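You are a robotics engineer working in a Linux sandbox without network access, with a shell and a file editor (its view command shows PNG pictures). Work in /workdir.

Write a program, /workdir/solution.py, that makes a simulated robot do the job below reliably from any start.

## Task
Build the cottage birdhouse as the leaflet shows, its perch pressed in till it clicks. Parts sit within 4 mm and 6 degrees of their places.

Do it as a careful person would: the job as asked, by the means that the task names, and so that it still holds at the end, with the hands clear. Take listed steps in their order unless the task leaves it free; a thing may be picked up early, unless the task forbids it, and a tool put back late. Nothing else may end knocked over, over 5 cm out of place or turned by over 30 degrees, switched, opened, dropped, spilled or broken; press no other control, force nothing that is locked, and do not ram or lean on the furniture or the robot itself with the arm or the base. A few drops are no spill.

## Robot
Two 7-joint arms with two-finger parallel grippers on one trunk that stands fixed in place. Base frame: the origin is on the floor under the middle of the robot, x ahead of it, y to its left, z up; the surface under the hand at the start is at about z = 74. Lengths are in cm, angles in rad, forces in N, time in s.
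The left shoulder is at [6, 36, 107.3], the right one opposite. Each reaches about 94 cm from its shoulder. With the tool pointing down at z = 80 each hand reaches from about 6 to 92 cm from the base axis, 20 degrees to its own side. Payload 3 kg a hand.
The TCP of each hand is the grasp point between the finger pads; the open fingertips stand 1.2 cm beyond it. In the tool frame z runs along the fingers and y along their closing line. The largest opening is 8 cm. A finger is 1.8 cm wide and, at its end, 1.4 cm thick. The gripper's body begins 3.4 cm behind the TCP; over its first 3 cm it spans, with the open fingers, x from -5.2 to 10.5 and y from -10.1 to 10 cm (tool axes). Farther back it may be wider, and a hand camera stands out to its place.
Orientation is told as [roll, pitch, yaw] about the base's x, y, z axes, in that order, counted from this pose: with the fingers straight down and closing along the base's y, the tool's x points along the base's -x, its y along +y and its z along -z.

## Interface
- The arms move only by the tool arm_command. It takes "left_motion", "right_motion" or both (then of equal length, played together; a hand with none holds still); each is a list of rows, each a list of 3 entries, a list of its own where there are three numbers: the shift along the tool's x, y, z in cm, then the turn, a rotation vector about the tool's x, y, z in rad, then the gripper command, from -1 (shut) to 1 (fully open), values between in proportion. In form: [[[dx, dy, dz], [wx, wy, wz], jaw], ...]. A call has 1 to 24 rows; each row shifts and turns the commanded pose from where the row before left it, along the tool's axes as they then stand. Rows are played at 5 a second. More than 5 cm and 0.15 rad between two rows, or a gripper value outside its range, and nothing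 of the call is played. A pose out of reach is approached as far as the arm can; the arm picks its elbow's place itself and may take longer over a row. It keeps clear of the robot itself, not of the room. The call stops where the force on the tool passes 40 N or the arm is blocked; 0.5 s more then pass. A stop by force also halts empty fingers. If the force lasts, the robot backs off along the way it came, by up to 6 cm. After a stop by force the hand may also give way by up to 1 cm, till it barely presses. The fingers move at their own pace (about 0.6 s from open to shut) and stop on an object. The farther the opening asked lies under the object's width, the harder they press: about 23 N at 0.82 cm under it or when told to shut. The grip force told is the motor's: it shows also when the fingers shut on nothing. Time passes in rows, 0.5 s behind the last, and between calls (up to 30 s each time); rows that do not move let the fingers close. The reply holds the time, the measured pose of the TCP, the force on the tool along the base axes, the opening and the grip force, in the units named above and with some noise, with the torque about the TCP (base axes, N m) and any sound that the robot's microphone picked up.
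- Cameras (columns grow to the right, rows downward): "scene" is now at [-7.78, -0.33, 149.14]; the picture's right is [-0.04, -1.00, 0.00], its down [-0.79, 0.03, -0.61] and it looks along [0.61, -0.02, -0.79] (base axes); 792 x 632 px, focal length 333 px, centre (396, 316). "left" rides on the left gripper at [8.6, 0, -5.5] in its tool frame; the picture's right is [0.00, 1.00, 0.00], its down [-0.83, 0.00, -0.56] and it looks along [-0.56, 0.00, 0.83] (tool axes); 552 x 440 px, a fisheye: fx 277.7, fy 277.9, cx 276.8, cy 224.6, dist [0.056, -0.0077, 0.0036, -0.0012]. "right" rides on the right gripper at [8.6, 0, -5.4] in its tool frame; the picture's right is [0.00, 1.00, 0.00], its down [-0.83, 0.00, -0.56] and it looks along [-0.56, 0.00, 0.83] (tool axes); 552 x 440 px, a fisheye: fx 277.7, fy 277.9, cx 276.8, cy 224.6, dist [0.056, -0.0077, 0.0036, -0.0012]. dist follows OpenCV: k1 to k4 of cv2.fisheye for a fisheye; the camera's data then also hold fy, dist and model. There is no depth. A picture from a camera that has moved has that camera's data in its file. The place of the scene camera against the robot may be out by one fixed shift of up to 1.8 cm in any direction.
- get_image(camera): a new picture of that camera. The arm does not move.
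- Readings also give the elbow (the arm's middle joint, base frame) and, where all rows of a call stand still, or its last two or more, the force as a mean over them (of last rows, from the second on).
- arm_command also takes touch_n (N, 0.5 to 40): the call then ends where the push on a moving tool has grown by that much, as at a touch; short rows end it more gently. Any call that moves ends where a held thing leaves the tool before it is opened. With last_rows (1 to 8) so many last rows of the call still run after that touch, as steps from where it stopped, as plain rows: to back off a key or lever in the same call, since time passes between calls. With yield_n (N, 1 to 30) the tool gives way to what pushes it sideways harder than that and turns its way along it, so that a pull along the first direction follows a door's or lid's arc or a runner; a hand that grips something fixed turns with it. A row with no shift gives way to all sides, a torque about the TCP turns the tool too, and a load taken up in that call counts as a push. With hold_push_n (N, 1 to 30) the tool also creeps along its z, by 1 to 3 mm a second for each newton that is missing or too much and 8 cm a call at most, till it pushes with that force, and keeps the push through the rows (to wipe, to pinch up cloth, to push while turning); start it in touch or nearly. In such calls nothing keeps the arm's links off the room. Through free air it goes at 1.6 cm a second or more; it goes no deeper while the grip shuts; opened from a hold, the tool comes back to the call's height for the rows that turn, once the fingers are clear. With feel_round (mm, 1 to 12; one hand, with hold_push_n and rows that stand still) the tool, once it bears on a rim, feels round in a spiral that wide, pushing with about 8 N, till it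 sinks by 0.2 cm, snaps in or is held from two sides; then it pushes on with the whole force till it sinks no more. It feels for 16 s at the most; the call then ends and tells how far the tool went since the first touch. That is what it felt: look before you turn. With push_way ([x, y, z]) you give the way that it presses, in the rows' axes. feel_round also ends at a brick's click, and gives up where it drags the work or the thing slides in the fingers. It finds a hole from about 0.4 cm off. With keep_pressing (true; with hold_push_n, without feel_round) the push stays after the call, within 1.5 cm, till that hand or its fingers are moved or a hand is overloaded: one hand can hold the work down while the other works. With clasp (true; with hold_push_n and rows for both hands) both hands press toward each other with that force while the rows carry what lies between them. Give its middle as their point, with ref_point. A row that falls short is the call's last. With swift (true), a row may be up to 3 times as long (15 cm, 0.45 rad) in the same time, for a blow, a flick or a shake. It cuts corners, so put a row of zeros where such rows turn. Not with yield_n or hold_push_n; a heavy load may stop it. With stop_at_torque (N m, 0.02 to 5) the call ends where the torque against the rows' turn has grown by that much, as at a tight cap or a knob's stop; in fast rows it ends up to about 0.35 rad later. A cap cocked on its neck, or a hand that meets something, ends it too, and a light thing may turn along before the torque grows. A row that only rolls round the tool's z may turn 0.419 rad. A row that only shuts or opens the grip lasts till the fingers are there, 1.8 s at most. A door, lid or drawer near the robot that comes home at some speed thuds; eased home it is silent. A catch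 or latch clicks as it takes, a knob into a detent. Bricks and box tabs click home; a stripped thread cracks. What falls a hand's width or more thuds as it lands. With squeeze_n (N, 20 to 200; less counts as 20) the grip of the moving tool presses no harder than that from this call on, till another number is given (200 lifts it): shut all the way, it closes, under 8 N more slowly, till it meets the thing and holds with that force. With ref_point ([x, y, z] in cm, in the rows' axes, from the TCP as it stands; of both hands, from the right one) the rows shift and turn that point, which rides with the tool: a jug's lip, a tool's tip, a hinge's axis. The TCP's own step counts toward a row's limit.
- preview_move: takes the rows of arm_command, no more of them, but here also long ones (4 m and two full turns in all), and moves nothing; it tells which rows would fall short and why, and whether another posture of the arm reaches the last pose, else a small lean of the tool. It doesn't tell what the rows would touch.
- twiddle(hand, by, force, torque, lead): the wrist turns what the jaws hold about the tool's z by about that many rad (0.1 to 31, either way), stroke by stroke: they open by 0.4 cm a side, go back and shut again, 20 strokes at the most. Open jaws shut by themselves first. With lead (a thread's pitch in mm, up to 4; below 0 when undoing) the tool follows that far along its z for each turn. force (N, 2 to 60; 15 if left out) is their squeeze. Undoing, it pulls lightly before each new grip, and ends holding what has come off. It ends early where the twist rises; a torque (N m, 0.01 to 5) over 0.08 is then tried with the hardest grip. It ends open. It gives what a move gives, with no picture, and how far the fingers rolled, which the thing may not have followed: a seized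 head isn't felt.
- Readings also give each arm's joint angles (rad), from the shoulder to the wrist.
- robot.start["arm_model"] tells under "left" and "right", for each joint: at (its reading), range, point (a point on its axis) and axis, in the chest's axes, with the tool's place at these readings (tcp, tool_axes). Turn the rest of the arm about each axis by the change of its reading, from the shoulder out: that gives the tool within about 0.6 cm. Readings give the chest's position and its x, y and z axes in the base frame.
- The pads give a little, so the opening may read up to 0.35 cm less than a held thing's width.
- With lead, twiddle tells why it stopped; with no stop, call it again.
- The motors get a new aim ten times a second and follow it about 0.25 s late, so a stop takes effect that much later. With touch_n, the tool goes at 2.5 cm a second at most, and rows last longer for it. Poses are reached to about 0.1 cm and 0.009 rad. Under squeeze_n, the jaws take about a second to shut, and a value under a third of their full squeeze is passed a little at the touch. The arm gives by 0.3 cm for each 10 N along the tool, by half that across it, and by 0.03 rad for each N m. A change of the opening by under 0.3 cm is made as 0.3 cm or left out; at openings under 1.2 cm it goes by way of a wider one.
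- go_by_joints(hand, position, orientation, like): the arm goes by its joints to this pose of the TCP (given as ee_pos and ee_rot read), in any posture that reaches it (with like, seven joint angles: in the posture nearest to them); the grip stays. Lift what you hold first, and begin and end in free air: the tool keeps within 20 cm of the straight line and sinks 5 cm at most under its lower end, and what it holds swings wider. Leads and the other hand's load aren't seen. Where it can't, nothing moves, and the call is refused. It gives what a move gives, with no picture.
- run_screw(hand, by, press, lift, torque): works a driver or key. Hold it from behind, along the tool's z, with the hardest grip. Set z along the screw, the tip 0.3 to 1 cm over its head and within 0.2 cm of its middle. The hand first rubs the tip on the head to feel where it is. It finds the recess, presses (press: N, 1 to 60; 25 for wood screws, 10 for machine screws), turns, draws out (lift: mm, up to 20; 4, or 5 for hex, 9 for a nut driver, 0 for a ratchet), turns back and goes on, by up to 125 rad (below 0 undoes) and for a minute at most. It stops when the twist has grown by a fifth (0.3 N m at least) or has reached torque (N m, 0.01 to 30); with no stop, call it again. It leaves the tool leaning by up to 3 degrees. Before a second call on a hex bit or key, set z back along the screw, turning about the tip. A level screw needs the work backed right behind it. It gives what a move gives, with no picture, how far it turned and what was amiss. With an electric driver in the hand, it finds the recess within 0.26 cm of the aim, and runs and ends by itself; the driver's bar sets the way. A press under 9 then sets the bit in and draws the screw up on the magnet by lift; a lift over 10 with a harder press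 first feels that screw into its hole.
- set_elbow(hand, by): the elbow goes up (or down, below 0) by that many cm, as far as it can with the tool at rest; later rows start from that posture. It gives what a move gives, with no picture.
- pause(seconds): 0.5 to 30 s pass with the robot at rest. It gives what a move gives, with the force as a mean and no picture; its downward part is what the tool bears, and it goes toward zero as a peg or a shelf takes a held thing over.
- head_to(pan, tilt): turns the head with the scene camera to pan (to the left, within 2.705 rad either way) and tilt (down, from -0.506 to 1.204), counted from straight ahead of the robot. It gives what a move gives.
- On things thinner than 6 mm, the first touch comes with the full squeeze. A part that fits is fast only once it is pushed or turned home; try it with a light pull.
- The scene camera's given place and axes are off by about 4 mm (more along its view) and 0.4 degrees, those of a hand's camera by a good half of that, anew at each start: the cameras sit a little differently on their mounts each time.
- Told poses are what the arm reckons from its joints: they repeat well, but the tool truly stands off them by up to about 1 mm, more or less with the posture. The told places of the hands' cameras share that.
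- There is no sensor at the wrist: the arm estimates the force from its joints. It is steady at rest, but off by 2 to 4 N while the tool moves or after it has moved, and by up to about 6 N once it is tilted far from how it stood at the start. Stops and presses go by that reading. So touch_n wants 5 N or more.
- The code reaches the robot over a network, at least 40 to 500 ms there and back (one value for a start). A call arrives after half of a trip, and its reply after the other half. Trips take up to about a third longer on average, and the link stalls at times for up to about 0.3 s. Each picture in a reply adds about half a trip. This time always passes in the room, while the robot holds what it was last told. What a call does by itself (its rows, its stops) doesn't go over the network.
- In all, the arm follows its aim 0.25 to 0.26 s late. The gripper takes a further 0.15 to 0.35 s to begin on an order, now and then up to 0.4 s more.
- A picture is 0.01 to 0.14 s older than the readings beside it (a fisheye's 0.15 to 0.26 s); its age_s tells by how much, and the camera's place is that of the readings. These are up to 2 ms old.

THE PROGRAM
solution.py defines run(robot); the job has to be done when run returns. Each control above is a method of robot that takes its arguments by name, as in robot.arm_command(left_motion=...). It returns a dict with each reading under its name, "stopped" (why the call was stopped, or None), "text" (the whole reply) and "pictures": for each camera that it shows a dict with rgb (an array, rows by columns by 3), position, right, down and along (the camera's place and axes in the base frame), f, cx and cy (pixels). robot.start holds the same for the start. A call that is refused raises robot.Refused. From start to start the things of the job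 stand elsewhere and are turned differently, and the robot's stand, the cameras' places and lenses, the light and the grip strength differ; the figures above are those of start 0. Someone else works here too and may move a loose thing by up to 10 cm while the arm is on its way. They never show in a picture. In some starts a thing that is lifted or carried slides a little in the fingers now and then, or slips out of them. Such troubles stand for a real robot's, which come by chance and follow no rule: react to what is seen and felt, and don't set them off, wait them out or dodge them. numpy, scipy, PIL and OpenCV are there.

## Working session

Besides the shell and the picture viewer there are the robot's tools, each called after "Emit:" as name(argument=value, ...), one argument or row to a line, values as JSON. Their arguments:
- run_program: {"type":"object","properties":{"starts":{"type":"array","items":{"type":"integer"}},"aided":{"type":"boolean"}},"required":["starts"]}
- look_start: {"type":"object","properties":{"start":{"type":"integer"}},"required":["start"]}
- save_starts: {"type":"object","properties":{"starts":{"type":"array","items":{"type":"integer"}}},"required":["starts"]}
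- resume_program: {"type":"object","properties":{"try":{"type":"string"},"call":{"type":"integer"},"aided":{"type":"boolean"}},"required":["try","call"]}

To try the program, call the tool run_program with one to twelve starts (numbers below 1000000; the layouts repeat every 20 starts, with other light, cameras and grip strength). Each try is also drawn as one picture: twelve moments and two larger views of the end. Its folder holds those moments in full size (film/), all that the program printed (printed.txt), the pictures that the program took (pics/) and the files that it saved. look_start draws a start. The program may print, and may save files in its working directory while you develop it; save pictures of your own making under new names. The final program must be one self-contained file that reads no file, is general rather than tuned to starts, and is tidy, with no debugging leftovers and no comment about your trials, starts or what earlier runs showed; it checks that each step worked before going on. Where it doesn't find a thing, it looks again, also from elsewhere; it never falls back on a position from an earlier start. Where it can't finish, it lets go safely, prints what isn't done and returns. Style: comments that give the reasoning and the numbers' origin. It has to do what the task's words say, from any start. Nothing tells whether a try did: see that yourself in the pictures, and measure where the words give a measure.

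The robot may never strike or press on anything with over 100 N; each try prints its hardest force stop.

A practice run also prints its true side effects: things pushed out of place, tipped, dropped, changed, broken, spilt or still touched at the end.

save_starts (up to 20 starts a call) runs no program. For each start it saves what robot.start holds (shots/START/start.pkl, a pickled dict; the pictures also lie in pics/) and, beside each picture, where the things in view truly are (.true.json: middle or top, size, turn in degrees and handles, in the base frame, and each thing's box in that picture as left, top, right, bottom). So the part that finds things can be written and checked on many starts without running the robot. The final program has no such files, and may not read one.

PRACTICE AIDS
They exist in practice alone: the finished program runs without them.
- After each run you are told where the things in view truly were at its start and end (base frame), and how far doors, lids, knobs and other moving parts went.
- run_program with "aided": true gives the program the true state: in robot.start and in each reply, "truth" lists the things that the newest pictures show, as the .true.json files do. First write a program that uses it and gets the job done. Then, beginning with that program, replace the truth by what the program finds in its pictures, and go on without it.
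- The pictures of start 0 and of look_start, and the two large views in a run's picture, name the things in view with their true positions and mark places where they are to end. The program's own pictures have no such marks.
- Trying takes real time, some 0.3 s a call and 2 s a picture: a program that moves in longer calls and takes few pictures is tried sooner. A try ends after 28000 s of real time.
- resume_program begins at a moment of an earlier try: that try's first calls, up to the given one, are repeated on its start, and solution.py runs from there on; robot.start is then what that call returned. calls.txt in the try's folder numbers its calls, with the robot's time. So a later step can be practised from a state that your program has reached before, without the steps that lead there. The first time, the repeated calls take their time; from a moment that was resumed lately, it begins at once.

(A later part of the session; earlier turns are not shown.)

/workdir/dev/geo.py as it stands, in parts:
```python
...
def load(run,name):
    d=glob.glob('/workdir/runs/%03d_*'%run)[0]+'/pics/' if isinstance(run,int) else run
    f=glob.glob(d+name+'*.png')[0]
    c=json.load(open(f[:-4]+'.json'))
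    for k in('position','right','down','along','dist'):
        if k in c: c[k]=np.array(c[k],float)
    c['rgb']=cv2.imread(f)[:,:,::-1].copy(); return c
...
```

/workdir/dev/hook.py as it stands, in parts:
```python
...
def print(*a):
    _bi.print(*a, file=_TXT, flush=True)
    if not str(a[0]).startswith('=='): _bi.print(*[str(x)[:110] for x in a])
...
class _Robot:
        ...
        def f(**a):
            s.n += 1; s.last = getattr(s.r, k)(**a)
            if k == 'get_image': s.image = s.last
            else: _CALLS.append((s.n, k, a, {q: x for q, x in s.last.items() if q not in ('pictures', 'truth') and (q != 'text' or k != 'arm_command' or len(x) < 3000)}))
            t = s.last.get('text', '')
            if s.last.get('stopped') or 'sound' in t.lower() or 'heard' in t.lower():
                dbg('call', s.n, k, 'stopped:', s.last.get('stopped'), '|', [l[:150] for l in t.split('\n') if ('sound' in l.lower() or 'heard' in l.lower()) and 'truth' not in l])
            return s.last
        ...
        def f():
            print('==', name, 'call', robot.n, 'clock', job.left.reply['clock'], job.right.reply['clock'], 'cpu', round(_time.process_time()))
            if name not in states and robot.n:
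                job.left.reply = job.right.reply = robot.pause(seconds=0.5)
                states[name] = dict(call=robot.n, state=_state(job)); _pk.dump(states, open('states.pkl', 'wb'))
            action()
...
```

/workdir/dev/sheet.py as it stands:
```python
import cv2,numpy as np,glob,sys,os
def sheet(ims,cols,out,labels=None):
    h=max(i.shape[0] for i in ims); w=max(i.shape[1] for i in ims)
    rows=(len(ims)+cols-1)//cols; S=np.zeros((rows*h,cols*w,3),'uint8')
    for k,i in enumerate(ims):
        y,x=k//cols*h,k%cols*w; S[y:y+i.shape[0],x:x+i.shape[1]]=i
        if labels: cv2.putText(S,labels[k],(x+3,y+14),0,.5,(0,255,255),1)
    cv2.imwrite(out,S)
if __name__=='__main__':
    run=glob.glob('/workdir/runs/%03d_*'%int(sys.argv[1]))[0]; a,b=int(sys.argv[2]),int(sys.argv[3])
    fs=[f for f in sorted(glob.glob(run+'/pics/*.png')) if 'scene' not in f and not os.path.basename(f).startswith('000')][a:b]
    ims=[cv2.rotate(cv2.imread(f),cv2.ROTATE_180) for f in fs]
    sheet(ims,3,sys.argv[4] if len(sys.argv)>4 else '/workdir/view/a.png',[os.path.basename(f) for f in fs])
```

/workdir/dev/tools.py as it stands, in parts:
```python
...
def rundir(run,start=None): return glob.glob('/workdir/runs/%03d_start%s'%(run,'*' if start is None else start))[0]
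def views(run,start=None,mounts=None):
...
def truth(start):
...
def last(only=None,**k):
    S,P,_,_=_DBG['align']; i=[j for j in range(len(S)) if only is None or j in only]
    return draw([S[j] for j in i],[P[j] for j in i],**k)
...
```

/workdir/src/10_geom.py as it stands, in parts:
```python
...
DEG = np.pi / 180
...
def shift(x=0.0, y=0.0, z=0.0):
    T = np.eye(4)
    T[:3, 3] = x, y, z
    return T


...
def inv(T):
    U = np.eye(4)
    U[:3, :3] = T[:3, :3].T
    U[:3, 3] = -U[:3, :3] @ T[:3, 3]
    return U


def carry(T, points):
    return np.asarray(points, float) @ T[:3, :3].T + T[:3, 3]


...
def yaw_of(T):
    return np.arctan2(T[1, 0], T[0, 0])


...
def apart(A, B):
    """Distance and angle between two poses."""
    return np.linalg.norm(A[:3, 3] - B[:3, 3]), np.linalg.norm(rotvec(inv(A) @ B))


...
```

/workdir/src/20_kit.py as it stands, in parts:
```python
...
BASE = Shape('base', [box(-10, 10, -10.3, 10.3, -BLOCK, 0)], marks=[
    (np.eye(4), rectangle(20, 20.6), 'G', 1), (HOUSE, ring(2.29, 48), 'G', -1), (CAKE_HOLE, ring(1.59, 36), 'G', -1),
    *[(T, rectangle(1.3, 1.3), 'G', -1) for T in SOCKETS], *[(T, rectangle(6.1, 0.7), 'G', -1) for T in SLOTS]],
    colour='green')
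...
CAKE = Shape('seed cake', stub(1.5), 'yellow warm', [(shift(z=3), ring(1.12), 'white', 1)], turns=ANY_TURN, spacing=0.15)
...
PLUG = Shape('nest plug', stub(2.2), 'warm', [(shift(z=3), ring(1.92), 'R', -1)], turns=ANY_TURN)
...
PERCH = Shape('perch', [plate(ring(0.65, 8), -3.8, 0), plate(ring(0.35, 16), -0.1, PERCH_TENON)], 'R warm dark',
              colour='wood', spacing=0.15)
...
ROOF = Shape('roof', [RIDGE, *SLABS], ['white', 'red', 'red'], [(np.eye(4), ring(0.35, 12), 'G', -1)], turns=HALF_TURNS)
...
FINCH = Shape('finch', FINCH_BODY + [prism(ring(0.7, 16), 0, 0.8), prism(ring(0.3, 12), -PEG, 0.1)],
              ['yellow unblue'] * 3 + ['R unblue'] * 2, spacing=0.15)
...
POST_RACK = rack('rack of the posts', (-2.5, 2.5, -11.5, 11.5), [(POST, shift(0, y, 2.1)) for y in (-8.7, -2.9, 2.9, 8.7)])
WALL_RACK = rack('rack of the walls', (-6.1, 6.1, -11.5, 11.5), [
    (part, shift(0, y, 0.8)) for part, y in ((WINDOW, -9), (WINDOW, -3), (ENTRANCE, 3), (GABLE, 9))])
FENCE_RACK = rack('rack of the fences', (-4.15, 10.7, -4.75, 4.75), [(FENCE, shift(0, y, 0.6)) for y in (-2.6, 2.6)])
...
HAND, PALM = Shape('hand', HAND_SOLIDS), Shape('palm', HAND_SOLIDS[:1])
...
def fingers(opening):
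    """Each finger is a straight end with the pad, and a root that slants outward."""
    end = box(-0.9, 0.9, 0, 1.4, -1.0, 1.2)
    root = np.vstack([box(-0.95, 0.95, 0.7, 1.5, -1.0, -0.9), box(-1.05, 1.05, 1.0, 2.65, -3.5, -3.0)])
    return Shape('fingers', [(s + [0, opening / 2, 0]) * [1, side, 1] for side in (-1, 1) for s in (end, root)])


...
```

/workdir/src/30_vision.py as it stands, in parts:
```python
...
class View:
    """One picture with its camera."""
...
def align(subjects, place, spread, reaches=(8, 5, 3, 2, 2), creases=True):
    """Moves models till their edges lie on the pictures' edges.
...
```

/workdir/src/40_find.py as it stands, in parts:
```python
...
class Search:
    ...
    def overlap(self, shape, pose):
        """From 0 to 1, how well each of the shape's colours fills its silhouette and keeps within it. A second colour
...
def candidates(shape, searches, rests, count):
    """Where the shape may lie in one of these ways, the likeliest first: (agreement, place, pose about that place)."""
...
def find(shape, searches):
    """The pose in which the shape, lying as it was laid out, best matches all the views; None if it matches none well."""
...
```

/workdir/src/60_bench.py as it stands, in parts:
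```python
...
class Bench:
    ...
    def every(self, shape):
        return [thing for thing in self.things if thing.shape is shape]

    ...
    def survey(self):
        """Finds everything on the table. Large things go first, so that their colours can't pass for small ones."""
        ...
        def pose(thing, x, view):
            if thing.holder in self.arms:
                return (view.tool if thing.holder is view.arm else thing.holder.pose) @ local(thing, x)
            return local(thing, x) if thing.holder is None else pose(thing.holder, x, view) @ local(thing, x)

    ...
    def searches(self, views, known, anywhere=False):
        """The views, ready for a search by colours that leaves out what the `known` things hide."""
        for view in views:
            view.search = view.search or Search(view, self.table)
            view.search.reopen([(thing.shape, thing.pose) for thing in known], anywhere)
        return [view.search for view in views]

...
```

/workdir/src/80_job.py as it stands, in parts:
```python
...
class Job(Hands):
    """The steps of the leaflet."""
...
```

```bash
cd /workdir; cat src/80_job.py
```

```text
# --------------------------------------------------------------------------------------------------------- the job

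# A step of the leaflet: the hand that does it, the part, its seat on the base, and how far it goes down into that.
Step = collections.namedtuple('Step', 'side shape seat depth')
ENTRANCE_SEAT, ROOF_SEAT = flat(0, -2.5, 0), HOUSE @ shift(z=PEAK + ROOF_THICK)
STEPS = [Step('right', CAKE, raised(CAKE_HOLE, -WELL), WELL), Step('right', PLUG, raised(HOUSE, -WELL), WELL),
         *[Step('left', POST, socket, TENON) for socket in SOCKETS], Step('left', GABLE, flat(0, 7.5, 0), POST_TOP),
         *[Step('left', WINDOW, flat(x, 2.5, 0, 90 * DEG), POST_TOP) for x in (5.5, -5.5)],
         Step('left', ENTRANCE, ENTRANCE_SEAT, POST_TOP), Step('right', PERCH, ENTRANCE_SEAT @ BOSS, PERCH_TENON),
         *[Step('right', FENCE, raised(slot, -SLOT_DEPTH), SLOT_DEPTH) for slot in SLOTS],
         Step('right', ROOF, ROOF_SEAT, 1.6), Step('right', FINCH, ROOF_SEAT, PEG)]
SMALL = (CAKE, PLUG, PERCH, FINCH)           # the parts that lie about loose and are easily moved out of the way
# While the perch is pressed in, the open fingers of the other hand stand behind the rear posts, at about its height. That
# hand leans away from the gable, and less so where the arm would not reach. It comes down from HOVER.
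BACKINGS = [tool_at((0, 10.0, 8.5), 90 * DEG, lean * DEG) for lean in (20, 12)]
HOVER = shift(0, 1.0, 7)


class Job(Hands):
    """The steps of the leaflet."""

    clicked = False                          # whether the perch was heard to click

    def loose(self, shape):
        return [thing for thing in self.every(shape) if thing.holder is not self.base]

    def targets(self, task):
        """Where a step's part may go, and from which side. The finch goes in whichever way round suits the arm."""
        turns = ANY_TURN if task.shape is FINCH else [np.eye(4)]
        return [self.base.pose @ task.seat @ T for T in turns], -self.base.pose[:3, 1] if task.shape is PERCH else Z

    def fits(self, thing, pose, room, spared=()):
        """Would the thing lie on the table at this pose, with that much room round it?"""
        return within(carry(pose, thing.shape.corners)[:, :2], self.table, 2.5) and all(
            gap(thing.shape, pose, other.shape, other.pose, room) >= room
            for other in self.things if other is not thing and other not in spared and other.holder not in spared)

    def backing(self, arm, strain=2.4):
        """The pose, in the base's frame, in which that arm can back the house; None if there is none."""
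        for T, limit in zip(BACKINGS, (1.2, strain)):
            tool, way = self.base.pose @ T, self.way(arm, arm.homes[0], arm.lookout, self.base.pose @ HOVER @ T, 8)
            if way and way.strain < limit and arm.posture(tool) is not None and min(
                    self.room(arm, tool, 8, self.riders(self.base)), self.arm_room(arm, arm.posture(tool))) > 1.5:
                return T
        return None

    def able(self, task, thing):
        """Yields each arm that can get a step's part to its seat, the handier first, with the grasps that allow it."""
        targets, way = self.targets(task)
        for arm in sorted(self.arms, key=lambda arm: arm.side != task.side):
            if task.shape is not PERCH or self.backing(self.partner(arm)) is not None:
                grasps = [grasp for grasp in task.shape.grasps
                          if any(any(self.options(arm, thing, target, grasp, way)) for target in targets)]
                if grasps:
                    yield arm, grasps

    def can_take(self, arm, thing, grasps):
        return any(any(self.options(arm, thing, thing.pose, grasp)) for grasp in grasps)

    def can_move(self, thing):
        return any(self.can_take(arm, thing, thing.shape.handles or thing.shape.grasps) for arm in self.arms)

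    def rehearse(self, site, under):
        """Goes through the job in thought, with the base at `site` and the parts that lie `under` it gone. Returns the
        small parts to be moved first and those to be moved at their turn, or None if the hands would lack room."""
        before, everything = [(thing, thing.local, thing.holder) for thing in self.things], self.things
        first, later = list(under), []
        self.base.local, self.things = site, [thing for thing in everything if thing not in under]
        try:
            for task in STEPS:
                things = [t for t in everything if t.shape is task.shape and t.holder is not self.base]
                thing = next((t for arm, grasps in self.able(task, things[0]) for t in things
                              if t in under or self.can_take(arm, t, grasps)), None)
                if thing is None:
                    thing = things[0]
                    if task.shape not in SMALL or not any(self.able(task, thing)):
                        _DBG['why'] = task.shape.name, any(self.able(task, things[0]))  #dbg
                        return None
                    (later if self.can_move(thing) else first).append(thing)
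                thing.local, thing.holder = task.seat, self.base
                self.things += [thing] * (thing not in self.things)
            return first, later
        finally:
            self.things = everything
            for thing, local, holder in before:
                thing.local, thing.holder = local, holder

    def choose_site(self):
        """The perch goes in from the front, so the base has to face the robot, where both arms reach well: that is
        round x = 53, y = -1. Returns the site and the parts that have to be moved first."""
        here = levelled(BASE, self.base.pose)
        sites = [here] + [flat(x, y, here[2, 3], yaw * DEG) for x in range(45, 68, 2) for y in range(-25, 14, 2)
                          for yaw in range(-180, 1, 15)]
        small = [thing for thing in self.things if thing.shape in SMALL]
        movable = [thing for thing in small if self.can_move(thing)]
        on_top = [thing for thing in small if gap(BASE, here, thing.shape, thing.pose, 0.2) < 0.2]
        ranked = []
        for site in sites:
            x, y, askew = *site[:2, 3], abs(wrap(yaw_of(site) + 90 * DEG))
            if askew < 91 * DEG and self.fits(self.base, site, 1.5, small):
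                ranked.append((((x - 53) / 5) ** 2 + abs(y + 1) / 5 + askew / (15 * DEG) + (site is not here), site))
        best, cost = None, np.inf
        for price, site in sorted(ranked, key=lambda r: r[0]):
            # Moving a part aside counts as much as 10 cm off the best place. A near thing is not worth more thought.
            under = [t for t in small if gap(BASE, site, t.shape, t.pose, 1.5) < 1.5 or t in on_top]
            if price + 2 * len(under) < cost - 1 and set(under) <= set(movable):
                moves = self.rehearse(site, under)
                price += 2 * sum(map(len, moves)) if moves else np.inf
                # The base will not stand exactly there, so a site at the edge of what can be done is a poor one.
                for x, y in itertools.product((-0.7, 0.7), repeat=2):
                    if price < cost and not self.rehearse(shift(x, y) @ site, under):
                        price += 4
                if price < cost:
                    best, cost = (site, [t for t in moves[0] if t in movable]), price
        if best is None:
            raise Trouble('there is no room for the house')
        return best

    def spots(self, thing, rest, site):
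        """Yields poses in which a part would rest in nobody's way, and be easy to take with the house at `site`."""
        shape, house = thing.shape, Thing(HOUSE_SPACE, site)
        grasps = [g for g in shape.grasps if from_above(shape, rest, g)] or shape.handles
        headings = np.array([heading(tool) for grasp in grasps for tool in from_above(shape, rest, grasp)])
        centred, now = shift(*-carry(rest, shape.middle)[:2]) @ rest, yaw_of(thing.pose @ inv(rest))
        # It is best not carried far, and turned so that the hand can come with little turn of its wrist.
        places = sorted(itertools.product(range(36, 76, 3), range(-75, 76, 3), np.arange(8) * 45 * DEG),
                        key=lambda p: np.hypot(*(p[:2] - thing.middle[:2])) / 10 + abs(wrap(p[2] - now)) / 2 +
                        min(wrap(headings + p[2]) ** 2))
        large = [other for other in self.things if other.shape not in SMALL] + [house]
        # If it can be helped, it leaves room for the hand round the other small parts, too.
        for (room, elbow_room, limit), (x, y, yaw) in itertools.product(((3.0, 8.0, 3), (2.0, 4.0, 9)), places[:2500]):
            pose, arm = flat(x, y, 0, yaw) @ centred, self.left if y > 10 else self.right
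            self.things.append(house)
            good = self.fits(thing, pose, room) and self.fits(thing, pose, elbow_room, large) and any(
                cost < limit for grasp in grasps for cost, _ in self.options(arm, thing, pose, grasp))
            self.things.remove(house)
            if good:
                yield pose

    def set_aside(self, thing, site):
        """Lays a part down elsewhere, on the best of its sides that it can be tipped onto."""
        shape = thing.shape
        for rest in shape.rests + shape.falls:
            if any(from_above(shape, rest, g) for g in shape.handles or shape.grasps if from_above(shape, thing.pose, g)):
                try:
                    return self.move(thing, list(itertools.islice(self.spots(thing, rest, site), 8)))
                except OutOfReach:
                    continue
        raise OutOfReach(f'there is no way to move the {thing.name}')

    def put_back(self, arm):
        """Sets the held thing down where it lay, or else on a free spot."""
        thing = arm.load
        grasp = Grasp(inv(thing.local), arm.width, arm.width + 1.0)
        rests = [rest for rest in thing.shape.rests + thing.shape.falls if from_above(thing.shape, rest, grasp)]
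        spots = (pose for rest in rests for pose in itertools.islice(self.spots(thing, rest, self.base.pose), 40))
        for pose in itertools.chain([] if leans(thing.shape, thing.origin) else [thing.origin], spots):
            for _, tool in self.options(arm, thing, pose, grasp):
                return self.lay_down(arm, tool @ thing.local)
        raise Trouble(f'there is nowhere to put the {thing.name} down')

    def place_base(self):
        for arm in self.arms:
            self.retire(arm)
        site, blocking = self.choose_site()
        dbg('site', site[:2, 3], round(yaw_of(site) / DEG), [t.name for t in blocking])  #dbg
        for thing in blocking:
            self.set_aside(thing, site)
        for _ in range(4):
            distance, angle = apart(self.base.pose, site)
            if distance < 0.8 and angle < 4 * DEG:
                return
            try:
                self.move(self.base, [site])
            except OutOfReach:               # the wrist can't do a half turn in one go; the base is square enough for two
                self.move(self.base, [site @ T for T in QUARTER_TURNS[1::2]])
        raise Trouble('the base does not get to its place')

    def take(self, task):
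        """Picks up a part for a step, and returns the arm that holds it."""
        targets, way = self.targets(task)
        for attempt in range(4):
            for arm in self.arms:
                self.park(arm)
            # A part that has got out of its rack may be in the way, so it goes first.
            things = [thing for thing in self.loose(task.shape) if not thing.holder] or self.loose(task.shape)
            choices = []
            for arm, grasps in self.able(task, things[0]):
                for thing in things:
                    plan = self.plan(arm, thing, targets, grasps, way)
                    if plan:
                        choices.append((plan.cost + 4 * (arm.side != task.side), arm, thing, grasps))
                        break
            if choices:
                _, arm, thing, grasps = min(choices, key=lambda choice: choice[0])
                self.fetch(arm, thing, targets, grasps, way)
                return arm
            if attempt == 3 or things[0].holder:
                raise OutOfReach(f'there is no way to take the {task.shape.name}')
            self.set_aside(things[0], self.base.pose)

    def fit(self, task):
        """Does one step of the leaflet."""
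        def seat_for(pose):
            return min((task.seat @ T for T in ANY_TURN), key=lambda T: apart(self.base.pose @ T, pose)[1])

        for thing in self.loose(task.shape):                       # a part may have dropped right into its seat
            if not thing.holder and apart(thing.pose, self.base.pose @ task.seat)[0] < 0.35 and thing.pose[2, 2] > 0.995:
                thing.seat = seat_for(thing.pose)
                return thing.put(thing.pose, self.base)
        arm = next((arm for arm in self.arms if arm.load), None) or self.take(task)
        thing, seat = arm.load, seat_for(arm.load.goal)
        if task.shape is PERCH:
            self.press_perch(arm)
        else:
            self.insert(arm, seat, task.depth, self.every(ROOF) if task.shape is FINCH else [
                post for post in self.every(POST) if task.depth == POST_TOP and apart(post.seat, seat)[0] < 6])
        self.check_seat(arm, thing, seat)

    def press_perch(self, arm):
        """The house slides at 8 N and the perch takes up to 25 N, so the other hand stands behind the house."""
        helper, wall = self.partner(arm), self.every(ENTRANCE)[0]
        out = -self.base.pose[:3, 1]
        self.travel(arm, shift(*(4 * out)) @ wall.pose @ BOSS @ inv(arm.load.local))
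        self.sight(arm, [wall])
        backing, out = self.backing(helper, 3.6), -self.base.pose[:3, 1]
        if backing is None:
            raise Trouble('the house can not be backed where it stands')
        self.travel(helper, self.base.pose @ HOVER @ backing, 8)
        try:
            helper.go(self.base.pose @ shift(0, 1.0, 0) @ backing, 0.6, touch_n=7)
            helper.go(self.base.pose @ backing, 0.3)
            clicks = arm.clicks
            self.enter_boss(arm, wall, out)
            # Steps of 2 mm add about 5 N each. The robot would stop by itself at 40 N.
            rest = arm.reading('force') @ out - 7
            for _ in range(14):
                if arm.clicks > clicks or arm.reading('force') @ out - rest > 32:
                    break
                arm.glide(shift(*(-0.2 * out)) @ arm.aim, 0.2)
                dbg('press', arm.pose[:3, 3], arm.reading('force'), arm.reply[helper.side + '_force'], arm.opening)  #dbg
            if arm.clicks == clicks:
                arm.feel_round(-out, 30)
            self.clicked = arm.clicks > clicks
            arm.glide(shift(*((0.3 if self.clicked else 3) * out)) @ arm.pose, 0.2)
            if not self.clicked:
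                raise Trouble('the perch does not click')
            self.release(arm, out, 3)
        finally:
            helper.glide(shift(*(-1.0 * out)) @ helper.aim, 0.5)
            helper.glide(helper.lifted(helper.aim, helper.aim[2, 3] + 9), 2.0)
            self.park(helper)

    def enter_boss(self, arm, wall, out):
        """Brings the perch's tenon into its hole, as far as it goes with a light push."""
        perch, start, clicks = arm.load, PERCH_TENON + 0.3, arm.clicks
        arm.settle(shift(*(start * out)) @ wall.pose @ BOSS @ inv(perch.local))
        for attempt, (x, z) in enumerate(NUDGES[1:]):
            self.line_up(arm, lambda: wall.pose @ BOSS @ shift(x, 0, z), (0, PERCH_TENON, 0), start, out, [wall])
            before = arm.aim
            if arm.feel(-out, start + 0.3, 0.1, 7) > 0.6 and attempt % 3 == 2:
                arm.feel_round(-out, 9)
            if arm.clicks > clicks:
                return
            # The house may have slid, so the picture has to tell how far the tenon is in.
            self.base.local = self.measure([arm.look()], {self.base: LYING}, (12, 8, 5, 3, 2))[self.base][1]
            dbg('perch', (inv(wall.pose @ BOSS) @ perch.pose)[:3, 3], arm.reading('force'))  #dbg
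            if (inv(wall.pose @ BOSS) @ perch.pose)[1, 3] > -0.4:
                return
            arm.glide(before, 0.4)
        arm.go(shift(*(2 * out)) @ arm.aim, 1.0)
        raise Trouble('the perch does not find its hole')

    def turn_finch(self):
        """Turns the finch on its peg till it sits across the ridge as in the leaflet."""
        finch = self.every(FINCH)[0]
        for _ in range(3):
            if finch.holder is not self.base:
                self.fit(STEPS[-1])
            if abs(yaw_of(finch.local)) < 3 * DEG:
                return
            target = upright(self.base.pose @ shift(*finch.local[:3, 3]), finch.pose)
            arm = next((arm for arm in (self.right, self.left) if self.plan(arm, finch, [target], FINCH_TWIST)), None)
            if arm is None:
                raise OutOfReach('there is no way to turn the finch')
            self.park(self.partner(arm))
            self.seize(arm, finch, [target], FINCH_TWIST)
            goal = about(arm.aim[:3, 3], turn(Z, yaw_of(self.base.pose) - yaw_of(finch.pose))) @ arm.aim
            arch = arm.arch(arm.joints, arm.aim, goal, 0)
            try:
                for T in arch.path[1:] if arch else ():
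                    arm.go(T, 2.0)
            finally:
                self.release(arm)
            self.check_seat(arm, finch, ROOF_SEAT @ turn(Z, yaw_of(finch.local)))
        raise Trouble('the finch does not turn')

    def steps(self):
        counts = collections.Counter()
        steps = [('survey', self.survey), ('base', self.place_base)]
        for task in STEPS:
            counts[task.shape] += 1
            number = str(counts[task.shape]) if sum(s.shape is task.shape for s in STEPS) > 1 else ''
            steps.append((f'{task.shape.name} {number}'.strip(), functools.partial(self.fit, task)))
        return steps + [('turn of the finch', self.turn_finch)]

    def recover(self, afresh):
        """Gets the hands off whatever they may touch, and finds what has been lost. To begin `afresh`, a part is put
        back, and will be taken in another way."""
        for arm in self.arms:
            if not arm.load and arm.jaw == -1:
                arm.grip(arm.width + 1.0)
            if arm.pose[2, 3] < TABLE + 30:
                arm.glide(arm.lifted(arm.aim, arm.aim[2, 3] + 6), 1.0, touch_n=10)
        for thing in self.things:
            if thing.lost:
                self.seek(thing)
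        for arm in self.arms:
            if arm.load and afresh:
                self.failures.append(arm.load.goal @ inv(arm.load.local))
                self.put_back(arm)

    def attempt(self, name, action, tries=7):
        """Tries a step till it has worked. Tells whether it has."""
        for k in range(tries):
            try:
                if k:
                    self.recover(k % 3 == 0)
                action()
                return True
            except (Trouble, self.robot.Refused) as error:
                print(f'{name}: {error}')
        return False

    def retire(self, arm):
        """Takes a hand out of the way; what it still holds goes back to where it came from."""
        if arm.load:
            self.put_back(arm)
        self.park(arm)

    def work(self, steps):
        """Each step builds on those before it, so the work ends at the first that can't be done."""
        undone = [name for name, _ in itertools.dropwhile(lambda step: self.attempt(*step), steps)]
        for arm in self.arms:
            self.attempt(f'{arm.side} hand', functools.partial(self.retire, arm), 3)
        if not self.clicked and 'perch' not in undone:
            undone.append('the click of the perch')
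        print('Not done: ' + ', '.join(undone) if undone else 'The birdhouse is built.')


def run(robot):
    job = Job(robot)
    job.work(job.steps())
```

```bash
cd /workdir; cat dev/t13.py; echo ----; cat dev/tools.py; echo ----; cat dev/held.py; echo ----; cat dev/t12.py; echo; cat dev/ed.py; cat dev/hook.py; ls runs | tail -20
```

```text
# the survey, offline, on the first pictures of runs
exec(open('/workdir/dev/tools.py').read())
def dbg(*a): pass
def first_views(run,s):
    d=rundir(run,s); V=views(run,s)[:2]; f=sorted(f for f in glob.glob(d+'/pics/*scene.png') if '000' not in os.path.basename(f))[0]
    sc=View(load(run,os.path.basename(f)[:-4]) if 0 else dict(json.load(open(f[:-4]+'.json')),rgb=cv2.imread(f)[:,:,::-1]))
    return sc,V
if __name__=='__main__':
    d=rundir(29,213); print(sorted(os.listdir(d+'/pics'))[:14]); f=sorted(glob.glob(d+'/pics/*scene.json'))[1]; print(open(f).read()[:600])
    for d in sorted(glob.glob('runs/02[89]_*')): print(d[-3:],pickle.load(open(d+'/states.pkl','rb'))['base']['state']['extra']['head_shift'].round(1),end=';')
----
import sys,glob,pickle,json,os,time
sys.path.insert(0,'/workdir/dev')
from geo import load,rect
from sheet import sheet
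for _f in sorted(glob.glob('/workdir/src/*.py')): exec(compile(open(_f).read(),_f,'exec'))
np.set_printoptions(precision=3,suppress=True,linewidth=160)
def draw(sightings,poses=None,k=3,pad=25,gain=1.2,rot=True):
    s0=sightings[0]; uv=np.vstack([s.uv for s in sightings])
    h,w=s0.view.rgb.shape[:2]
    if len(uv)==0: uv=np.array([[0,0],[w,h]])
    x0,y0=np.maximum(uv.min(0)-pad,0).astype(int); x1,y1=np.minimum(uv.max(0)+pad,[w,h]).astype(int)
    if k>20: k=k/max(x1-x0,y1-y0)
    im=np.clip(s0.view.rgb[y0:y1,x0:x1,::-1]*gain,0,255).astype('uint8'); im=cv2.resize(im,None,fx=k,fy=k,interpolation=cv2.INTER_CUBIC)
    for i,s in enumerate(sightings):
        p=s.uv if poses is None else s.view.pixels(carry(poses[i],s.points))
        if not hasattr(s,'seen'): continue
        m=((p-s.seen)*s.normal).sum(1)
        for q,f,e in zip(p,s.found,m):
            c=(0,255,0) if f and abs(e)<.5 else (0,200,255) if f and abs(e)<1 else (0,0,255)
            cv2.circle(im,tuple(np.round(((q-[x0,y0]+.5)*k-.5)*16).astype(int)),16,c,-1,cv2.LINE_AA,4)
    return cv2.rotate(im,cv2.ROTATE_180) if rot and s0.view.dist is not None else im
def rundir(run,start=None): return glob.glob('/workdir/runs/%03d_start%s'%(run,'*' if start is None else start))[0]
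def views(run,start=None,mounts=None):
    d=rundir(run,start); L=pickle.load(open(d+'/views.pkl','rb'))
    fs=[f for f in glob.glob(d+'/pics/*.png') if 'scene' not in f and not os.path.basename(f).startswith('000')]
    fs.sort(key=lambda f:int(os.path.basename(f).split('_')[0])); fs=fs[len(fs)-len(L):] if len(fs)>len(L) else fs
    out=[]
    for l,f in zip(L,fs):
        v=View(dict(l['pic'],rgb=cv2.imread(f)[:,:,::-1])); m=l['mount'] if mounts is None else mounts[l['side']]
        v.tool=v.pose@inv(CAMERA); v.tool[:3,3]=l['pose'][:3,3]; v.pose=v.tool@CAMERA@(np.eye(4) if m is None else m); v.screens=[(fingers(round(l['opening'],1)),v.tool),(PALM,v.tool)]
        v.log=l; v.file=f; v.side=l['side']; v.n=len(out); out.append(v)
    return out
def truth(start):
    t=json.load(open(f'/workdir/shots/{start%20}/pics/000_scene.true.json'))['things']; o={}
    for x in t:
        n=x['name'].split()[-1] if 'wall' not in x['name'] else x['name'].split()[0]; c=x['centre']; F=lambda z:flat(c[0],c[1],z,x['yaw']*DEG)
        T={'base':F(76.2),'plug':F(74),'cake':F(74),'post':F(76.1),'window':F(74.8),'gable':F(74.8),'entrance':F(74.8)@shift(0,.45,0),'fence':F(74.6),'roof':F(84),
           'finch':F(74.9)@turn(X,90*DEG)@shift(.1,0,-1.4),'perch':F(74.6)@shift(0,1.5,0)}[n]
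        if n=='finch' and x['tilt']<80: T=F(c[2])@turn(Y,x['tilt']*DEG)@shift(.1,0,-1.4)
        o.setdefault(n,[]).append(T)
    return o
def ortho(v,T,xr,yr,ppc=20,gain=1.3,tick=1):
    xs=np.arange(xr[0],xr[1],1/ppc); ys=np.arange(yr[1],yr[0],-1/ppc); XX,YY=np.meshgrid(xs,ys)
    uv=v.project(carry(T,np.stack([XX,YY,0*XX],-1))).astype('float32')
    im=np.clip(cv2.remap(v.rgb[:,:,::-1].copy(),uv[...,0],uv[...,1],cv2.INTER_CUBIC)*gain,0,255).astype('uint8')
    if tick:
        for x in np.arange(np.ceil(xr[0]/tick)*tick,xr[1],tick):
            u=int(round((x-xr[0])*ppc)); cv2.putText(im,'%g'%x,(u+1,10),0,.35,(0,255,255),1)
            for y in np.arange(np.ceil(yr[0]/tick)*tick,yr[1],tick): cv2.drawMarker(im,(u,int(round((yr[1]-y)*ppc))),(255,255,0),cv2.MARKER_CROSS,3)
        for y in np.arange(np.ceil(yr[0]/tick)*tick,yr[1],tick): cv2.putText(im,'%g'%y,(0,int(round((yr[1]-y)*ppc))-1),0,.35,(0,255,255),1)
    return im

_SHAPES={s.name:s for s in list(globals().values()) if isinstance(s,Shape)}
class FakeArm:
    def __init__(s,side,pose): s.side,s.pose,s.aim=side,pose,pose
def bench_at(v,cls=None):
    """the job's state when view v was taken"""
    st=v.log['state']; b=(cls or Job).__new__(cls or Job)
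    b.arms=b.left,b.right=[FakeArm(sd,v.tool if sd==v.side else d['aim']) for sd,d in zip(('left','right'),st['arms'])]
    b.things=[Thing(_SHAPES[n],T) for n,T,_ in st['things']]
    ob=lambda h: None if h is None else getattr(b,h) if isinstance(h,str) else b.things[h]
    for t,(_,_,h) in zip(b.things,st['things']): t.holder=ob(h)
    for t,T in zip(b.things,st.get('seats',())): t.seat=T
    for a,d in zip(b.arms,st['arms']): a.load=ob(d['load']); a.look=lambda:v
    b.__dict__.update(st['extra']); b.base=(b.every(BASE) or [None])[0]; v.arm=getattr(b,v.side)
    return b
def last(only=None,**k):
    S,P,_,_=_DBG['align']; i=[j for j in range(len(S)) if only is None or j in only]
    return draw([S[j] for j in i],[P[j] for j in i],**k)
def oldviews(run,mounts,w={'left':(0.006,-.005,-.036),'right':(-.189,-.135,.043)},opening=8.0):
    out=[]
    for f in sorted(glob.glob(rundir(run)+'/pics/*.png')):
        n=os.path.basename(f)[:-4]; side=n.split('_')[1]
        if side=='scene' or n.startswith('000'): continue
        v=View(load(run,n)); v.tool=shift(*-np.array(w[side]))@v.pose@inv(CAMERA); v.pose=v.tool@CAMERA@mounts[side]
        v.screens=[(fingers(opening),v.tool),(PALM,v.tool)]; v.side=side; v.n=n; out.append(v)
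    return out
def faces(shape,pose,vs,screens=(),spread=(.2,.2,.02,.002,.002,.03),reaches=(8,5,3,3),dist=32,show=True,sig=.15):
    """multi-view pose fit, then an offset for each face; returns pose, views used"""
    vs=[v for v in vs if np.linalg.norm(v.pose[:3,3]-carry(pose,shape.middle))<dist and v.shows(v.project(carry(pose,shape.middle)),40)]
    F=shift(*carry(pose,shape.middle)); mv=lambda x:F@step(x)@inv(F)@pose
    x,su=align([(v,shape,v.screens+list(screens)) for v in vs],lambda x:[inv(v.pose)@mv(x) for v in vs],spread,reaches)
    S,P,_,_=_DBG['align']; print(shape.name,[v.n for v in vs],x,su.round(2))
    keys={}; rows=[]
    for i,(s,T) in enumerate(zip(S,P)):
        if not len(s.points): continue
        m=s.misses(T); base=s.view.pixels(carry(T,s.points))
        for j,k in enumerate(s.k):
            if not s.found[j]: continue
            n1,n2,p=shape.face1[k],shape.face2[k],shape.points[k]; D=np.linalg.pinv(np.array([n1,n2])); r={}
            for n,d,second in ((n1,D[:,0],0),(n2,D[:,1],1)):
                key=(*(n.round(2)+0.),round(n@p,2))
                if shape.mark[k] and second and np.abs(n).max()<.999: key=('ring',round(shape.mark[k]))
                elif 1e-3<abs(n[np.abs(n).argsort()[1]]) and len(shape.solids[0].normals)>12: key=('round',round(n@p,2))
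                r[keys.setdefault(key,len(keys))]=(s.view.pixels(carry(T,p+.01*d))-base[j])@s.normal[j]/.01
            rows.append((r,m[j],s.weight[j],s.sign[j]))
    A=np.zeros((len(rows),len(keys)+1)); b=np.array([r[1] for r in rows]); w0=np.array([r[2] for r in rows])
    for i,r in enumerate(rows):
        for k,v in r[0].items(): A[i,k]=v
        A[i,-1]=r[3]
    d=np.zeros(A.shape[1]); pri=np.diag(np.r_[np.full(len(keys),sig**-2.),.1**-2])
    for sc in (3,2,1,.7,.7):
        w=w0/(1+((b+A@d)/sc)**2)**2; H=A.T@(w[:,None]*A)+pri; d=np.linalg.solve(H,-A.T@(w*b))
    sd=np.sqrt(np.diag(np.linalg.inv(H)))
    if show: print('  ',*[f'{tuple(float(q) if not isinstance(q,str) else q for q in k)}:{d[i]:+.2f}' for k,i in sorted(keys.items(),key=lambda t:str(t[0])) if sd[i]<.03],'bias %.2f'%d[-1])
    return mv(x),S,P
DBG=_DBG
if os.path.exists('/workdir/view/a.png'): os.remove('/workdir/view/a.png')
class OffRobot:
    def __init__(s,k): s.start=pickle.load(open(f'/workdir/shots/{k%20}/start.pkl','rb'))
def offline(k):
    """a Job that knows the truth of a layout; leaflet and table from the start's scene picture"""
    r=OffRobot(k); j=Job(r); t=truth(k)
    for a in j.arms: a.aim=a.lookout; a.reaches=lambda *p:True; a.reply=dict(a.reply); a.reply[a.side+'_joint angles']=a.homes[0]
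    ref={BASE:t['base'][0],ROOF:t['roof'][0],WALL_RACK:t['window'][1]@shift(0,3,-.8),POST_RACK:t['post'][1]@shift(0,2.9,-2.1),FENCE_RACK:t['fence'][0]@shift(0,2.6,-.6),CAKE:t['cake'][0],FINCH:t['finch'][0],PLUG:t['plug'][0],PERCH:t['perch'][0]}
    for sh,T in ref.items():
        th=Thing(sh,T); j.things+=[th]+[Thing(p,U,th) for p,U in sh.stock]
    j.base=j.things[0]; f=f'/workdir/dev/cache_leaf{k%20}.pkl'
    if not os.path.exists(f):
        sc=View(r.start['pictures']['scene']); j.set_head_right.__func__
        x,su=align([(sc,BASE,[])],lambda x:[inv(shift(*x)@sc.pose)@j.base.pose],[1,1,1],(10,8,5,3,2)); sc.pose=shift(*x)@sc.pose
        j.table=Search(sc).table(); pickle.dump((j.table,j.seek(LEAFLET,[sc],j.things)),open(f,'wb'))
    j.table,L=pickle.load(open(f,'rb'))
    if L is not None: j.things.append(Thing(LEAFLET,L))
    return j
def plan_view(j,extra=(),k=3):
    im=np.full((100*k,160*k,3),255,'uint8'); px=lambda P:np.int32(np.c_[80-P[:,1],115-P[:,0]]*k)
    cv2.rectangle(im,*map(tuple,px(j.table).tolist()),(180,200,220),-1)
    for sh,T,c in [(t.shape,t.pose,(0,0,0)) for t in j.things]+list(extra):
        for s in sh.solids: cv2.polylines(im,[cv2.convexHull(px(carry(T,s.corners)))],True,c,1)
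    return im
----
# the views in which a part is held, with the truth
exec(open('/workdir/dev/tools.py').read())
def tname(n): return n.split()[-1] if 'wall' not in n else n.split()[0]
def held(run,start):
    V=views(run,start); out=[]; last=None
    for v in V:
        st=v.log['state']; a=st['arms'][v.side=='right']
        if a['load'] is None: last=None; continue
        n,T,_=st['things'][a['load']]; sh=_SHAPES[n]
        if last is None or last[0]!=a['load']: last=(a['load'],st['seats'][a['load']])
        L=[t for t in v.log['truth'] or [] if tname(n) in t['name'] and 'rack' not in t['name']]
        if not L: continue
        c=min((carry(inv(v.tool),t['centre']) for t in L),key=np.linalg.norm)
        v.true,v.seat0,v.shape,v.first=c,last[1],sh,len(last)==2; last=last[:2]+(1,)
        out.append(v)
    return out
if __name__=='__main__':
  for s in sys.argv[2:]:
    rows={}
    for v in held(int(sys.argv[1]),int(s)):
        if v.first: key=(v.n,v.shape.name)
        rows.setdefault(key,[]).append(v.true-carry(v.seat0,v.shape.middle))
    print(s,*[f"{k[0]} {tname(k[1])} "+' '.join('%.1f'%x for x in np.median(r,axis=0))+('!' if np.ptp(r,axis=0).max()>.2 else '')+';' for k,r in rows.items()])
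----
# follow_slide on held views
exec(open('/workdir/dev/held.py').read().split("if __name__")[0])
def dbg(*a): pass
def scan(v):
    b=bench_at(v); th=v.arm.load; th.seat=v.seat0; v.arm.opening=round(v.log['opening'],1)
    b.follow_slide(v,th); g,A,B=DBG['slide']
    return dict(n=v.n,name=v.shape.name,err=v.true-carry(v.seat0,v.shape.middle),g=np.array(g)+(0,.17,.3),A=A[:3,3],B=B[:3,3],r=rotvec(B)[1])
if __name__=='__main__':
    R=[]
    for a in sys.argv[2:]:
        run,s=map(int,a.split(':'))
        for v in held(run,s):
            if v.shape is not BASE: R.append(dict(scan(v),run=a))
    pickle.dump(R,open(sys.argv[1],'wb'))

def sub(f,a,b,n=1):
    f='/workdir/src/'+[x for x in __import__('os').listdir('/workdir/src') if x.startswith(f)][0]
    s=open(f).read(); assert s.count(a)>=1,(f,a); open(f,'w').write(s.replace(a,b,n))
def cut(f,a,z,b):
    """replace from the start of a up to (not including) z"""
    f='/workdir/src/'+[x for x in __import__('os').listdir('/workdir/src') if x.startswith(f)][0]
    s=open(f).read(); i=s.index(a); j=len(s) if z is None else s.index(z,i); open(f,'w').write(s[:i]+b+s[j:])


# ---- development hook: records every view, saves the state after each step, resumes
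import pickle as _pk, base64 as _b64, traceback as _tb, time as _time
_LOG = []; _CALLS = []
import builtins as _bi
_TXT = open('log.txt', 'w')
def dbg(*a): _bi.print('   .', *a, file=_TXT, flush=True)
def print(*a):
    _bi.print(*a, file=_TXT, flush=True)
    if not str(a[0]).startswith('=='): _bi.print(*[str(x)[:110] for x in a])
_SHAPES = {s.name: s for s in globals().values() if isinstance(s, Shape)}
_JOB = []
def _state(job):
    ix = lambda h: None if h is None else h.side if isinstance(h, Arm) else job.things.index(h)
    extra = {k: v for k, v in job.__dict__.items() if k not in ('robot', 'things', 'left', 'right', 'arms', 'base') and not callable(v)}
    return dict(things=[(t.name, t.local.copy(), ix(t.holder)) for t in job.things], extra=extra, seats=[t.seat for t in job.things],
                arms=[dict(aim=a.aim.copy(), jaw=a.jaw, calibrated=a.calibrated, width=a.width, mount=a.mount, load=ix(a.load)) for a in job.arms])
def _restore(job, st):
    job.things = [Thing(_SHAPES[n], T) for n, T, _ in st['things']]
    ob = lambda h: None if h is None else getattr(job, h) if isinstance(h, str) else job.things[h]
    for t, (_, _, h) in zip(job.things, st['things']): t.holder = ob(h)
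    for t, T in zip(job.things, st.get('seats', ())): t.seat = T
    for a, d in zip(job.arms, st['arms']): a.__dict__.update(d, load=ob(d['load']))
    job.__dict__.update(st['extra']); job.base = (job.every(BASE) or [None])[0]
class _Robot:
    def __init__(s, r): s.r, s.n, s.start, s.last = r, 0, r.start, r.start
    def __getattr__(s, k):
        if k == 'Refused': return s.r.Refused
        def f(**a):
            s.n += 1; s.last = getattr(s.r, k)(**a)
            if k == 'get_image': s.image = s.last
            else: _CALLS.append((s.n, k, a, {q: x for q, x in s.last.items() if q not in ('pictures', 'truth') and (q != 'text' or k != 'arm_command' or len(x) < 3000)}))
            t = s.last.get('text', '')
            if s.last.get('stopped') or 'sound' in t.lower() or 'heard' in t.lower():
                dbg('call', s.n, k, 'stopped:', s.last.get('stopped'), '|', [l[:150] for l in t.split('\n') if ('sound' in l.lower() or 'heard' in l.lower()) and 'truth' not in l])
            return s.last
        return f
_look0 = Arm.look
def _look(self):
    v = _look0(self); r = self.robot.image
    v.n = len(_LOG); v.truth = r.get('truth')
    _LOG.append(dict(side=self.side, pic={k: x for k, x in r['pictures'][self.side].items() if k != 'rgb'}, opening=self.opening, mount=self.mount,
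                     aim=self.aim, pose=self.pose, call=self.robot.n, truth=v.truth, state=_state(_JOB[0]) if _JOB else None))
    return v
Arm.look = _look
def _save(): _pk.dump(_LOG, open('views.pkl', 'wb')); _pk.dump(_CALLS, open('calls.pkl', 'wb'))
np.set_printoptions(precision=3, suppress=True, linewidth=160)
_FROM, _TO, _STATE, _CALL0 = None, None, None, 0
def _dev_run(robot):
    robot = _Robot(robot)
    robot.n = _CALL0
    job = Job(robot); _JOB.append(job); states = {}
    if _STATE: _restore(job, _pk.loads(_b64.b64decode(_STATE)))
    steps = job.steps(); names = [n for n, _ in steps]
    ix = lambda k: [i for i, n in enumerate(names) if k in n][0]; lo = ix(_FROM) if _FROM else 0; hi = ix(_TO) + 1 if _TO else len(names)
    def wrap_step(name, action):
        def f():
            print('==', name, 'call', robot.n, 'clock', job.left.reply['clock'], job.right.reply['clock'], 'cpu', round(_time.process_time()))
            if name not in states and robot.n:
                job.left.reply = job.right.reply = robot.pause(seconds=0.5)
                states[name] = dict(call=robot.n, state=_state(job)); _pk.dump(states, open('states.pkl', 'wb'))
            action()
        return name, f
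    try:
        steps = [wrap_step(*s) for s in steps[lo:hi]]
        if hi < len(names): steps.append(wrap_step(names[hi], lambda: None))
        if hasattr(job, 'work'): job.work(steps)
        else:
            for _, f in steps: f()
    except Exception:
        _bi.print(_tb.format_exc()[-900:])
    finally: _save()
def run(robot): _dev_run(robot)
026_start123
027_start110
028_start107
028_start109
028_start110
028_start112
028_start117
028_start122
029_start200
029_start201
029_start203
029_start204
029_start205
029_start206
029_start208
029_start211
029_start213
029_start214
029_start215
029_start216
```

```bash
cd /workdir; cat > dev/t13.py <<'EOF'
# the survey, offline, on the first pictures of runs
exec(open('/workdir/dev/tools.py').read())
def dbg(*a): pass
def first_views(run,s):
    d=rundir(run,s); V=views(run,s)[:2]; f=sorted(f for f in glob.glob(d+'/pics/*scene.png') if not os.path.basename(f).startswith('000'))[0]
    sc=View(dict(json.load(open(f[:-4]+'.json')),rgb=cv2.imread(f)[:,:,::-1]))
    sc.screens=[(sh,v.tool) for v in V for sh in (HAND,fingers(8.0))]
    return [sc]+V
def refs(s):
    t=truth(s)
    return {BASE:t['base'][0],ROOF:t['roof'][0],WALL_RACK:t['window'][1]@shift(0,3,-.8),POST_RACK:t['post'][1]@shift(0,2.9,-2.1),FENCE_RACK:t['fence'][0]@shift(0,2.6,-.6),CAKE:t['cake'][0],FINCH:t['finch'][0],PLUG:t['plug'][0],PERCH:t['perch'][0]}
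def fake(V):
    j=Job.__new__(Job); j.things=[]; j.table=j.base=None; j.head_shift=np.zeros(3); j.arms=[]; j.lookouts=lambda:iter([V]); return j
def cases(*runs):
    return [(r,int(d.split('start')[1])) for r in runs for d in sorted(glob.glob('/workdir/runs/%03d_*'%r)) if os.path.exists(d+'/views.pkl')]
if __name__=='__main__':
    for run,s in cases(*map(int,sys.argv[1:])):
        V=first_views(run,s); j=fake(V); R=refs(s)
        try: j.survey()
        except Trouble as e: print(e,end=' ')
        sc=first_views(run,s)[0]
        x,su=align([(sc,BASE,[])],lambda x:[inv(shift(*x)@sc.pose)@R[BASE]],[1,1,1],(10,8,5,3,2))
        print(s,j.head_shift.round(1),x.round(1),su.round(2),*['%.1f/%d'%(np.linalg.norm(j.every(sh)[0].middle-carry(T,sh.middle)),min(apart(j.every(sh)[0].pose@U,T)[1] for U in sh.turns)/DEG if sh not in(CAKE,PLUG) else 0) if j.every(sh) else '-' for sh,T in R.items()],flush=True)
EOF
(python3 dev/t13.py 29 > /tmp/a.txt 2>&1 &  python3 dev/t13.py 28 26 > /tmp/b.txt 2>&1; wait); cat /tmp/a.txt /tmp/b.txt
```

```text
200 [ 0.5 -0.6 -0.4] [ 0.5 -0.6 -0.4] [1.] 0.0/0 0.1/0 0.0/0 0.2/179 0.2/0 0.3/0 0.5/1 0.2/0 0.9/176
201 [ 0.2 -0.5 -0.9] [ 0.1 -0.2 -0.8] [1.] 0.2/0 0.2/0 0.2/0 0.2/179 0.3/0 0.1/0 0.2/1 0.5/0 0.4/179
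203 [-0.5 -1.1 -1.1] [-0.3 -0.6 -1.1] [1.] 0.5/0 0.6/0 0.5/0 0.2/179 0.1/0 0.5/0 0.8/0 0.5/0 0.7/178
204 [-0.1  1.5  0.1] [-0.4  0.6  0.1] [1.] 1.0/0 0.8/0 1.1/0 0.2/179 0.5/0 0.5/0 1.2/3 0.4/0 0.9/179
205 [-0.5  0.5 -0.9] [-0.4  0.9 -1. ] [1.] 0.4/0 0.7/0 0.3/0 0.2/0 0.2/0 0.1/0 0.4/0 0.1/0 0.6/179
206 [ 0.1 -0.3 -0.5] [-0.2 -0.5 -0.5] [1.] 0.4/0 0.6/0 0.7/0 0.3/179 0.3/0 0.4/0 0.5/1 0.3/0 0.2/179
208 [-0.4 -1.4 -1.1] [-0.6 -0.4 -1.1] [1.] 1.0/0 1.2/0 1.1/0 0.3/179 0.4/0 0.5/0 0.9/0 0.4/0 2.0/8
211 [-0.2 -1.4 -0.7] [-0.1 -1.4 -0.7] [1.] 0.1/0 0.3/0 0.3/0 0.1/0 0.4/0 0.4/0 0.1/0 0.8/0 0.6/0
213 [ 1.  -0.4  0.5] [ 0.3 -0.4 -0.8] [0.99] 2.0/0 2.6/1 2.9/9 0.2/0 0.0/0 2.4/0 0.5/0 2.3/0 0.6/171
214 [-0.2  0.9  0.1] [-0.3  0.4  0.1] [1.] 0.6/0 0.6/0 0.4/0 0.1/179 0.5/0 0.4/0 0.7/0 0.4/0 0.4/178
215 [-0.1 -0.1 -0.7] [ 0.   1.  -1.3] [1.] 1.1/0 1.6/0 1.0/0 0.5/179 0.8/0 1.4/0 0.9/0 0.2/0 0.4/178
216 [ 0.2 -1.5 -0.8] [ 0.2 -0.8 -0.8] [1.] 0.6/0 0.9/0 0.5/0 0.3/179 0.5/0 0.6/0 0.5/0 0.8/0 0.2/7
107 [ 0.2  0.5 -0. ] [0.2 0.7 0. ] [1.] 0.3/0 0.5/0 0.4/0 0.2/179 0.2/0 0.4/0 0.3/0 0.2/0 0.6/0
109 [-1.   0.9 -0.5] [-0.9  0.2 -0.5] [0.99] 0.7/0 0.5/0 0.8/0 0.4/179 0.2/0 0.4/0 2.5/133 0.3/0 0.7/1
110 [-0.1 -0.  -1.3] [ 0.1 -0.1 -1.3] [1.] 0.2/0 0.4/0 0.3/0 0.4/179 0.2/0 0.4/0 0.2/0 0.1/0 0.5/1
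112 [ 0.   0.8 -0.7] [ 0.2  0.2 -0.7] [1.] 0.6/0 0.4/1 0.5/0 0.0/179 0.3/0 0.3/0 0.4/1 0.3/0 1.1/178
117 [-0.7 -0.8 -2. ] [-0.9 -0.6 -2. ] [1.] 0.3/0 0.6/0 0.2/0 0.2/179 0.3/0 0.2/0 0.3/1 0.4/0 0.7/1
122 [ 0.6  0.3 -1.2] [ 0.4  0.2 -1.2] [1.] 0.2/0 0.3/0 0.1/0 0.4/179 0.3/0 0.3/0 0.6/0 0.1/0 0.4/1
102 [-0.3 -0.9 -1.4] [-0.5 -0.8 -1.4] [1.] 0.2/0 0.2/0 0.1/0 0.1/179 0.3/0 0.2/0 0.3/0 0.1/0 0.3/1
107 [ 0.2  0.5 -0.1] [0.2 0.7 0. ] [1.] 0.2/0 0.4/0 0.4/0 0.2/0 0.2/0 0.4/0 0.3/1 0.2/0 0.6/1
110 [-0.   0.  -1.3] [ 0.1 -0.1 -1.3] [1.] 0.2/0 0.4/0 0.3/0 0.4/179 0.2/0 0.3/0 0.2/0 0.2/0 0.1/178
117 [-0.7 -0.8 -2. ] [-0.9 -0.6 -2. ] [1.] 0.3/0 0.6/0 0.2/0 0.2/179 0.3/0 0.2/0 0.3/0 0.4/0 0.7/0
122 [ 0.6  0.2 -1.2] [ 0.5  0.2 -1.2] [1.] 0.1/0 0.3/0 0.1/0 0.5/179 0.3/0 0.3/0 0.6/0 0.1/0 0.4/1
123 [ 0.8 -0.5 -1.5] [ 0.   0.3 -1.6] [1.] 1.2/0 1.5/0 1.3/0 0.4/179 0.2/0 0.2/0 1.2/1 1.1/0 1.5/176
```

```bash
cd /workdir; cat > /tmp/q.py <<'EOF'
exec(open('/workdir/dev/t13.py').read().split("if __name__")[0])
V=first_views(29,213); j=fake(V); R=refs(213)
S=j.searches(V[1:],())
c=candidates(BASE,S,BASE.rests,10)[0]; print(c[0],(c[1]@c[2])[:3,3],R[BASE][:3,3],[s.overlap(BASE,c[1]@c[2]) for s in S])
p=find(BASE,S); print(p[:3,3], yaw_of(p)/DEG, yaw_of(R[BASE])/DEG)
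x,su=align([(V[0],BASE,[])],lambda x:[inv(shift(*x)@V[0].pose)@p],[1,1,1],(10,8,5,3,2)); print(x,su)
cv2.imwrite('view/a.png',last(k=4))
EOF
python3 /tmp/q.py
```

```text
0.5955515837827002 [ 97.942 113.921  76.2  ] [72.4 -7.3 76.2] [np.float64(0.8422371268782713), 0.0]
[ 98.583 114.206  76.2  ] 0.6776243456997499 -25.000000000000004
[ 0.961 -0.398  0.501] [0.375]
```

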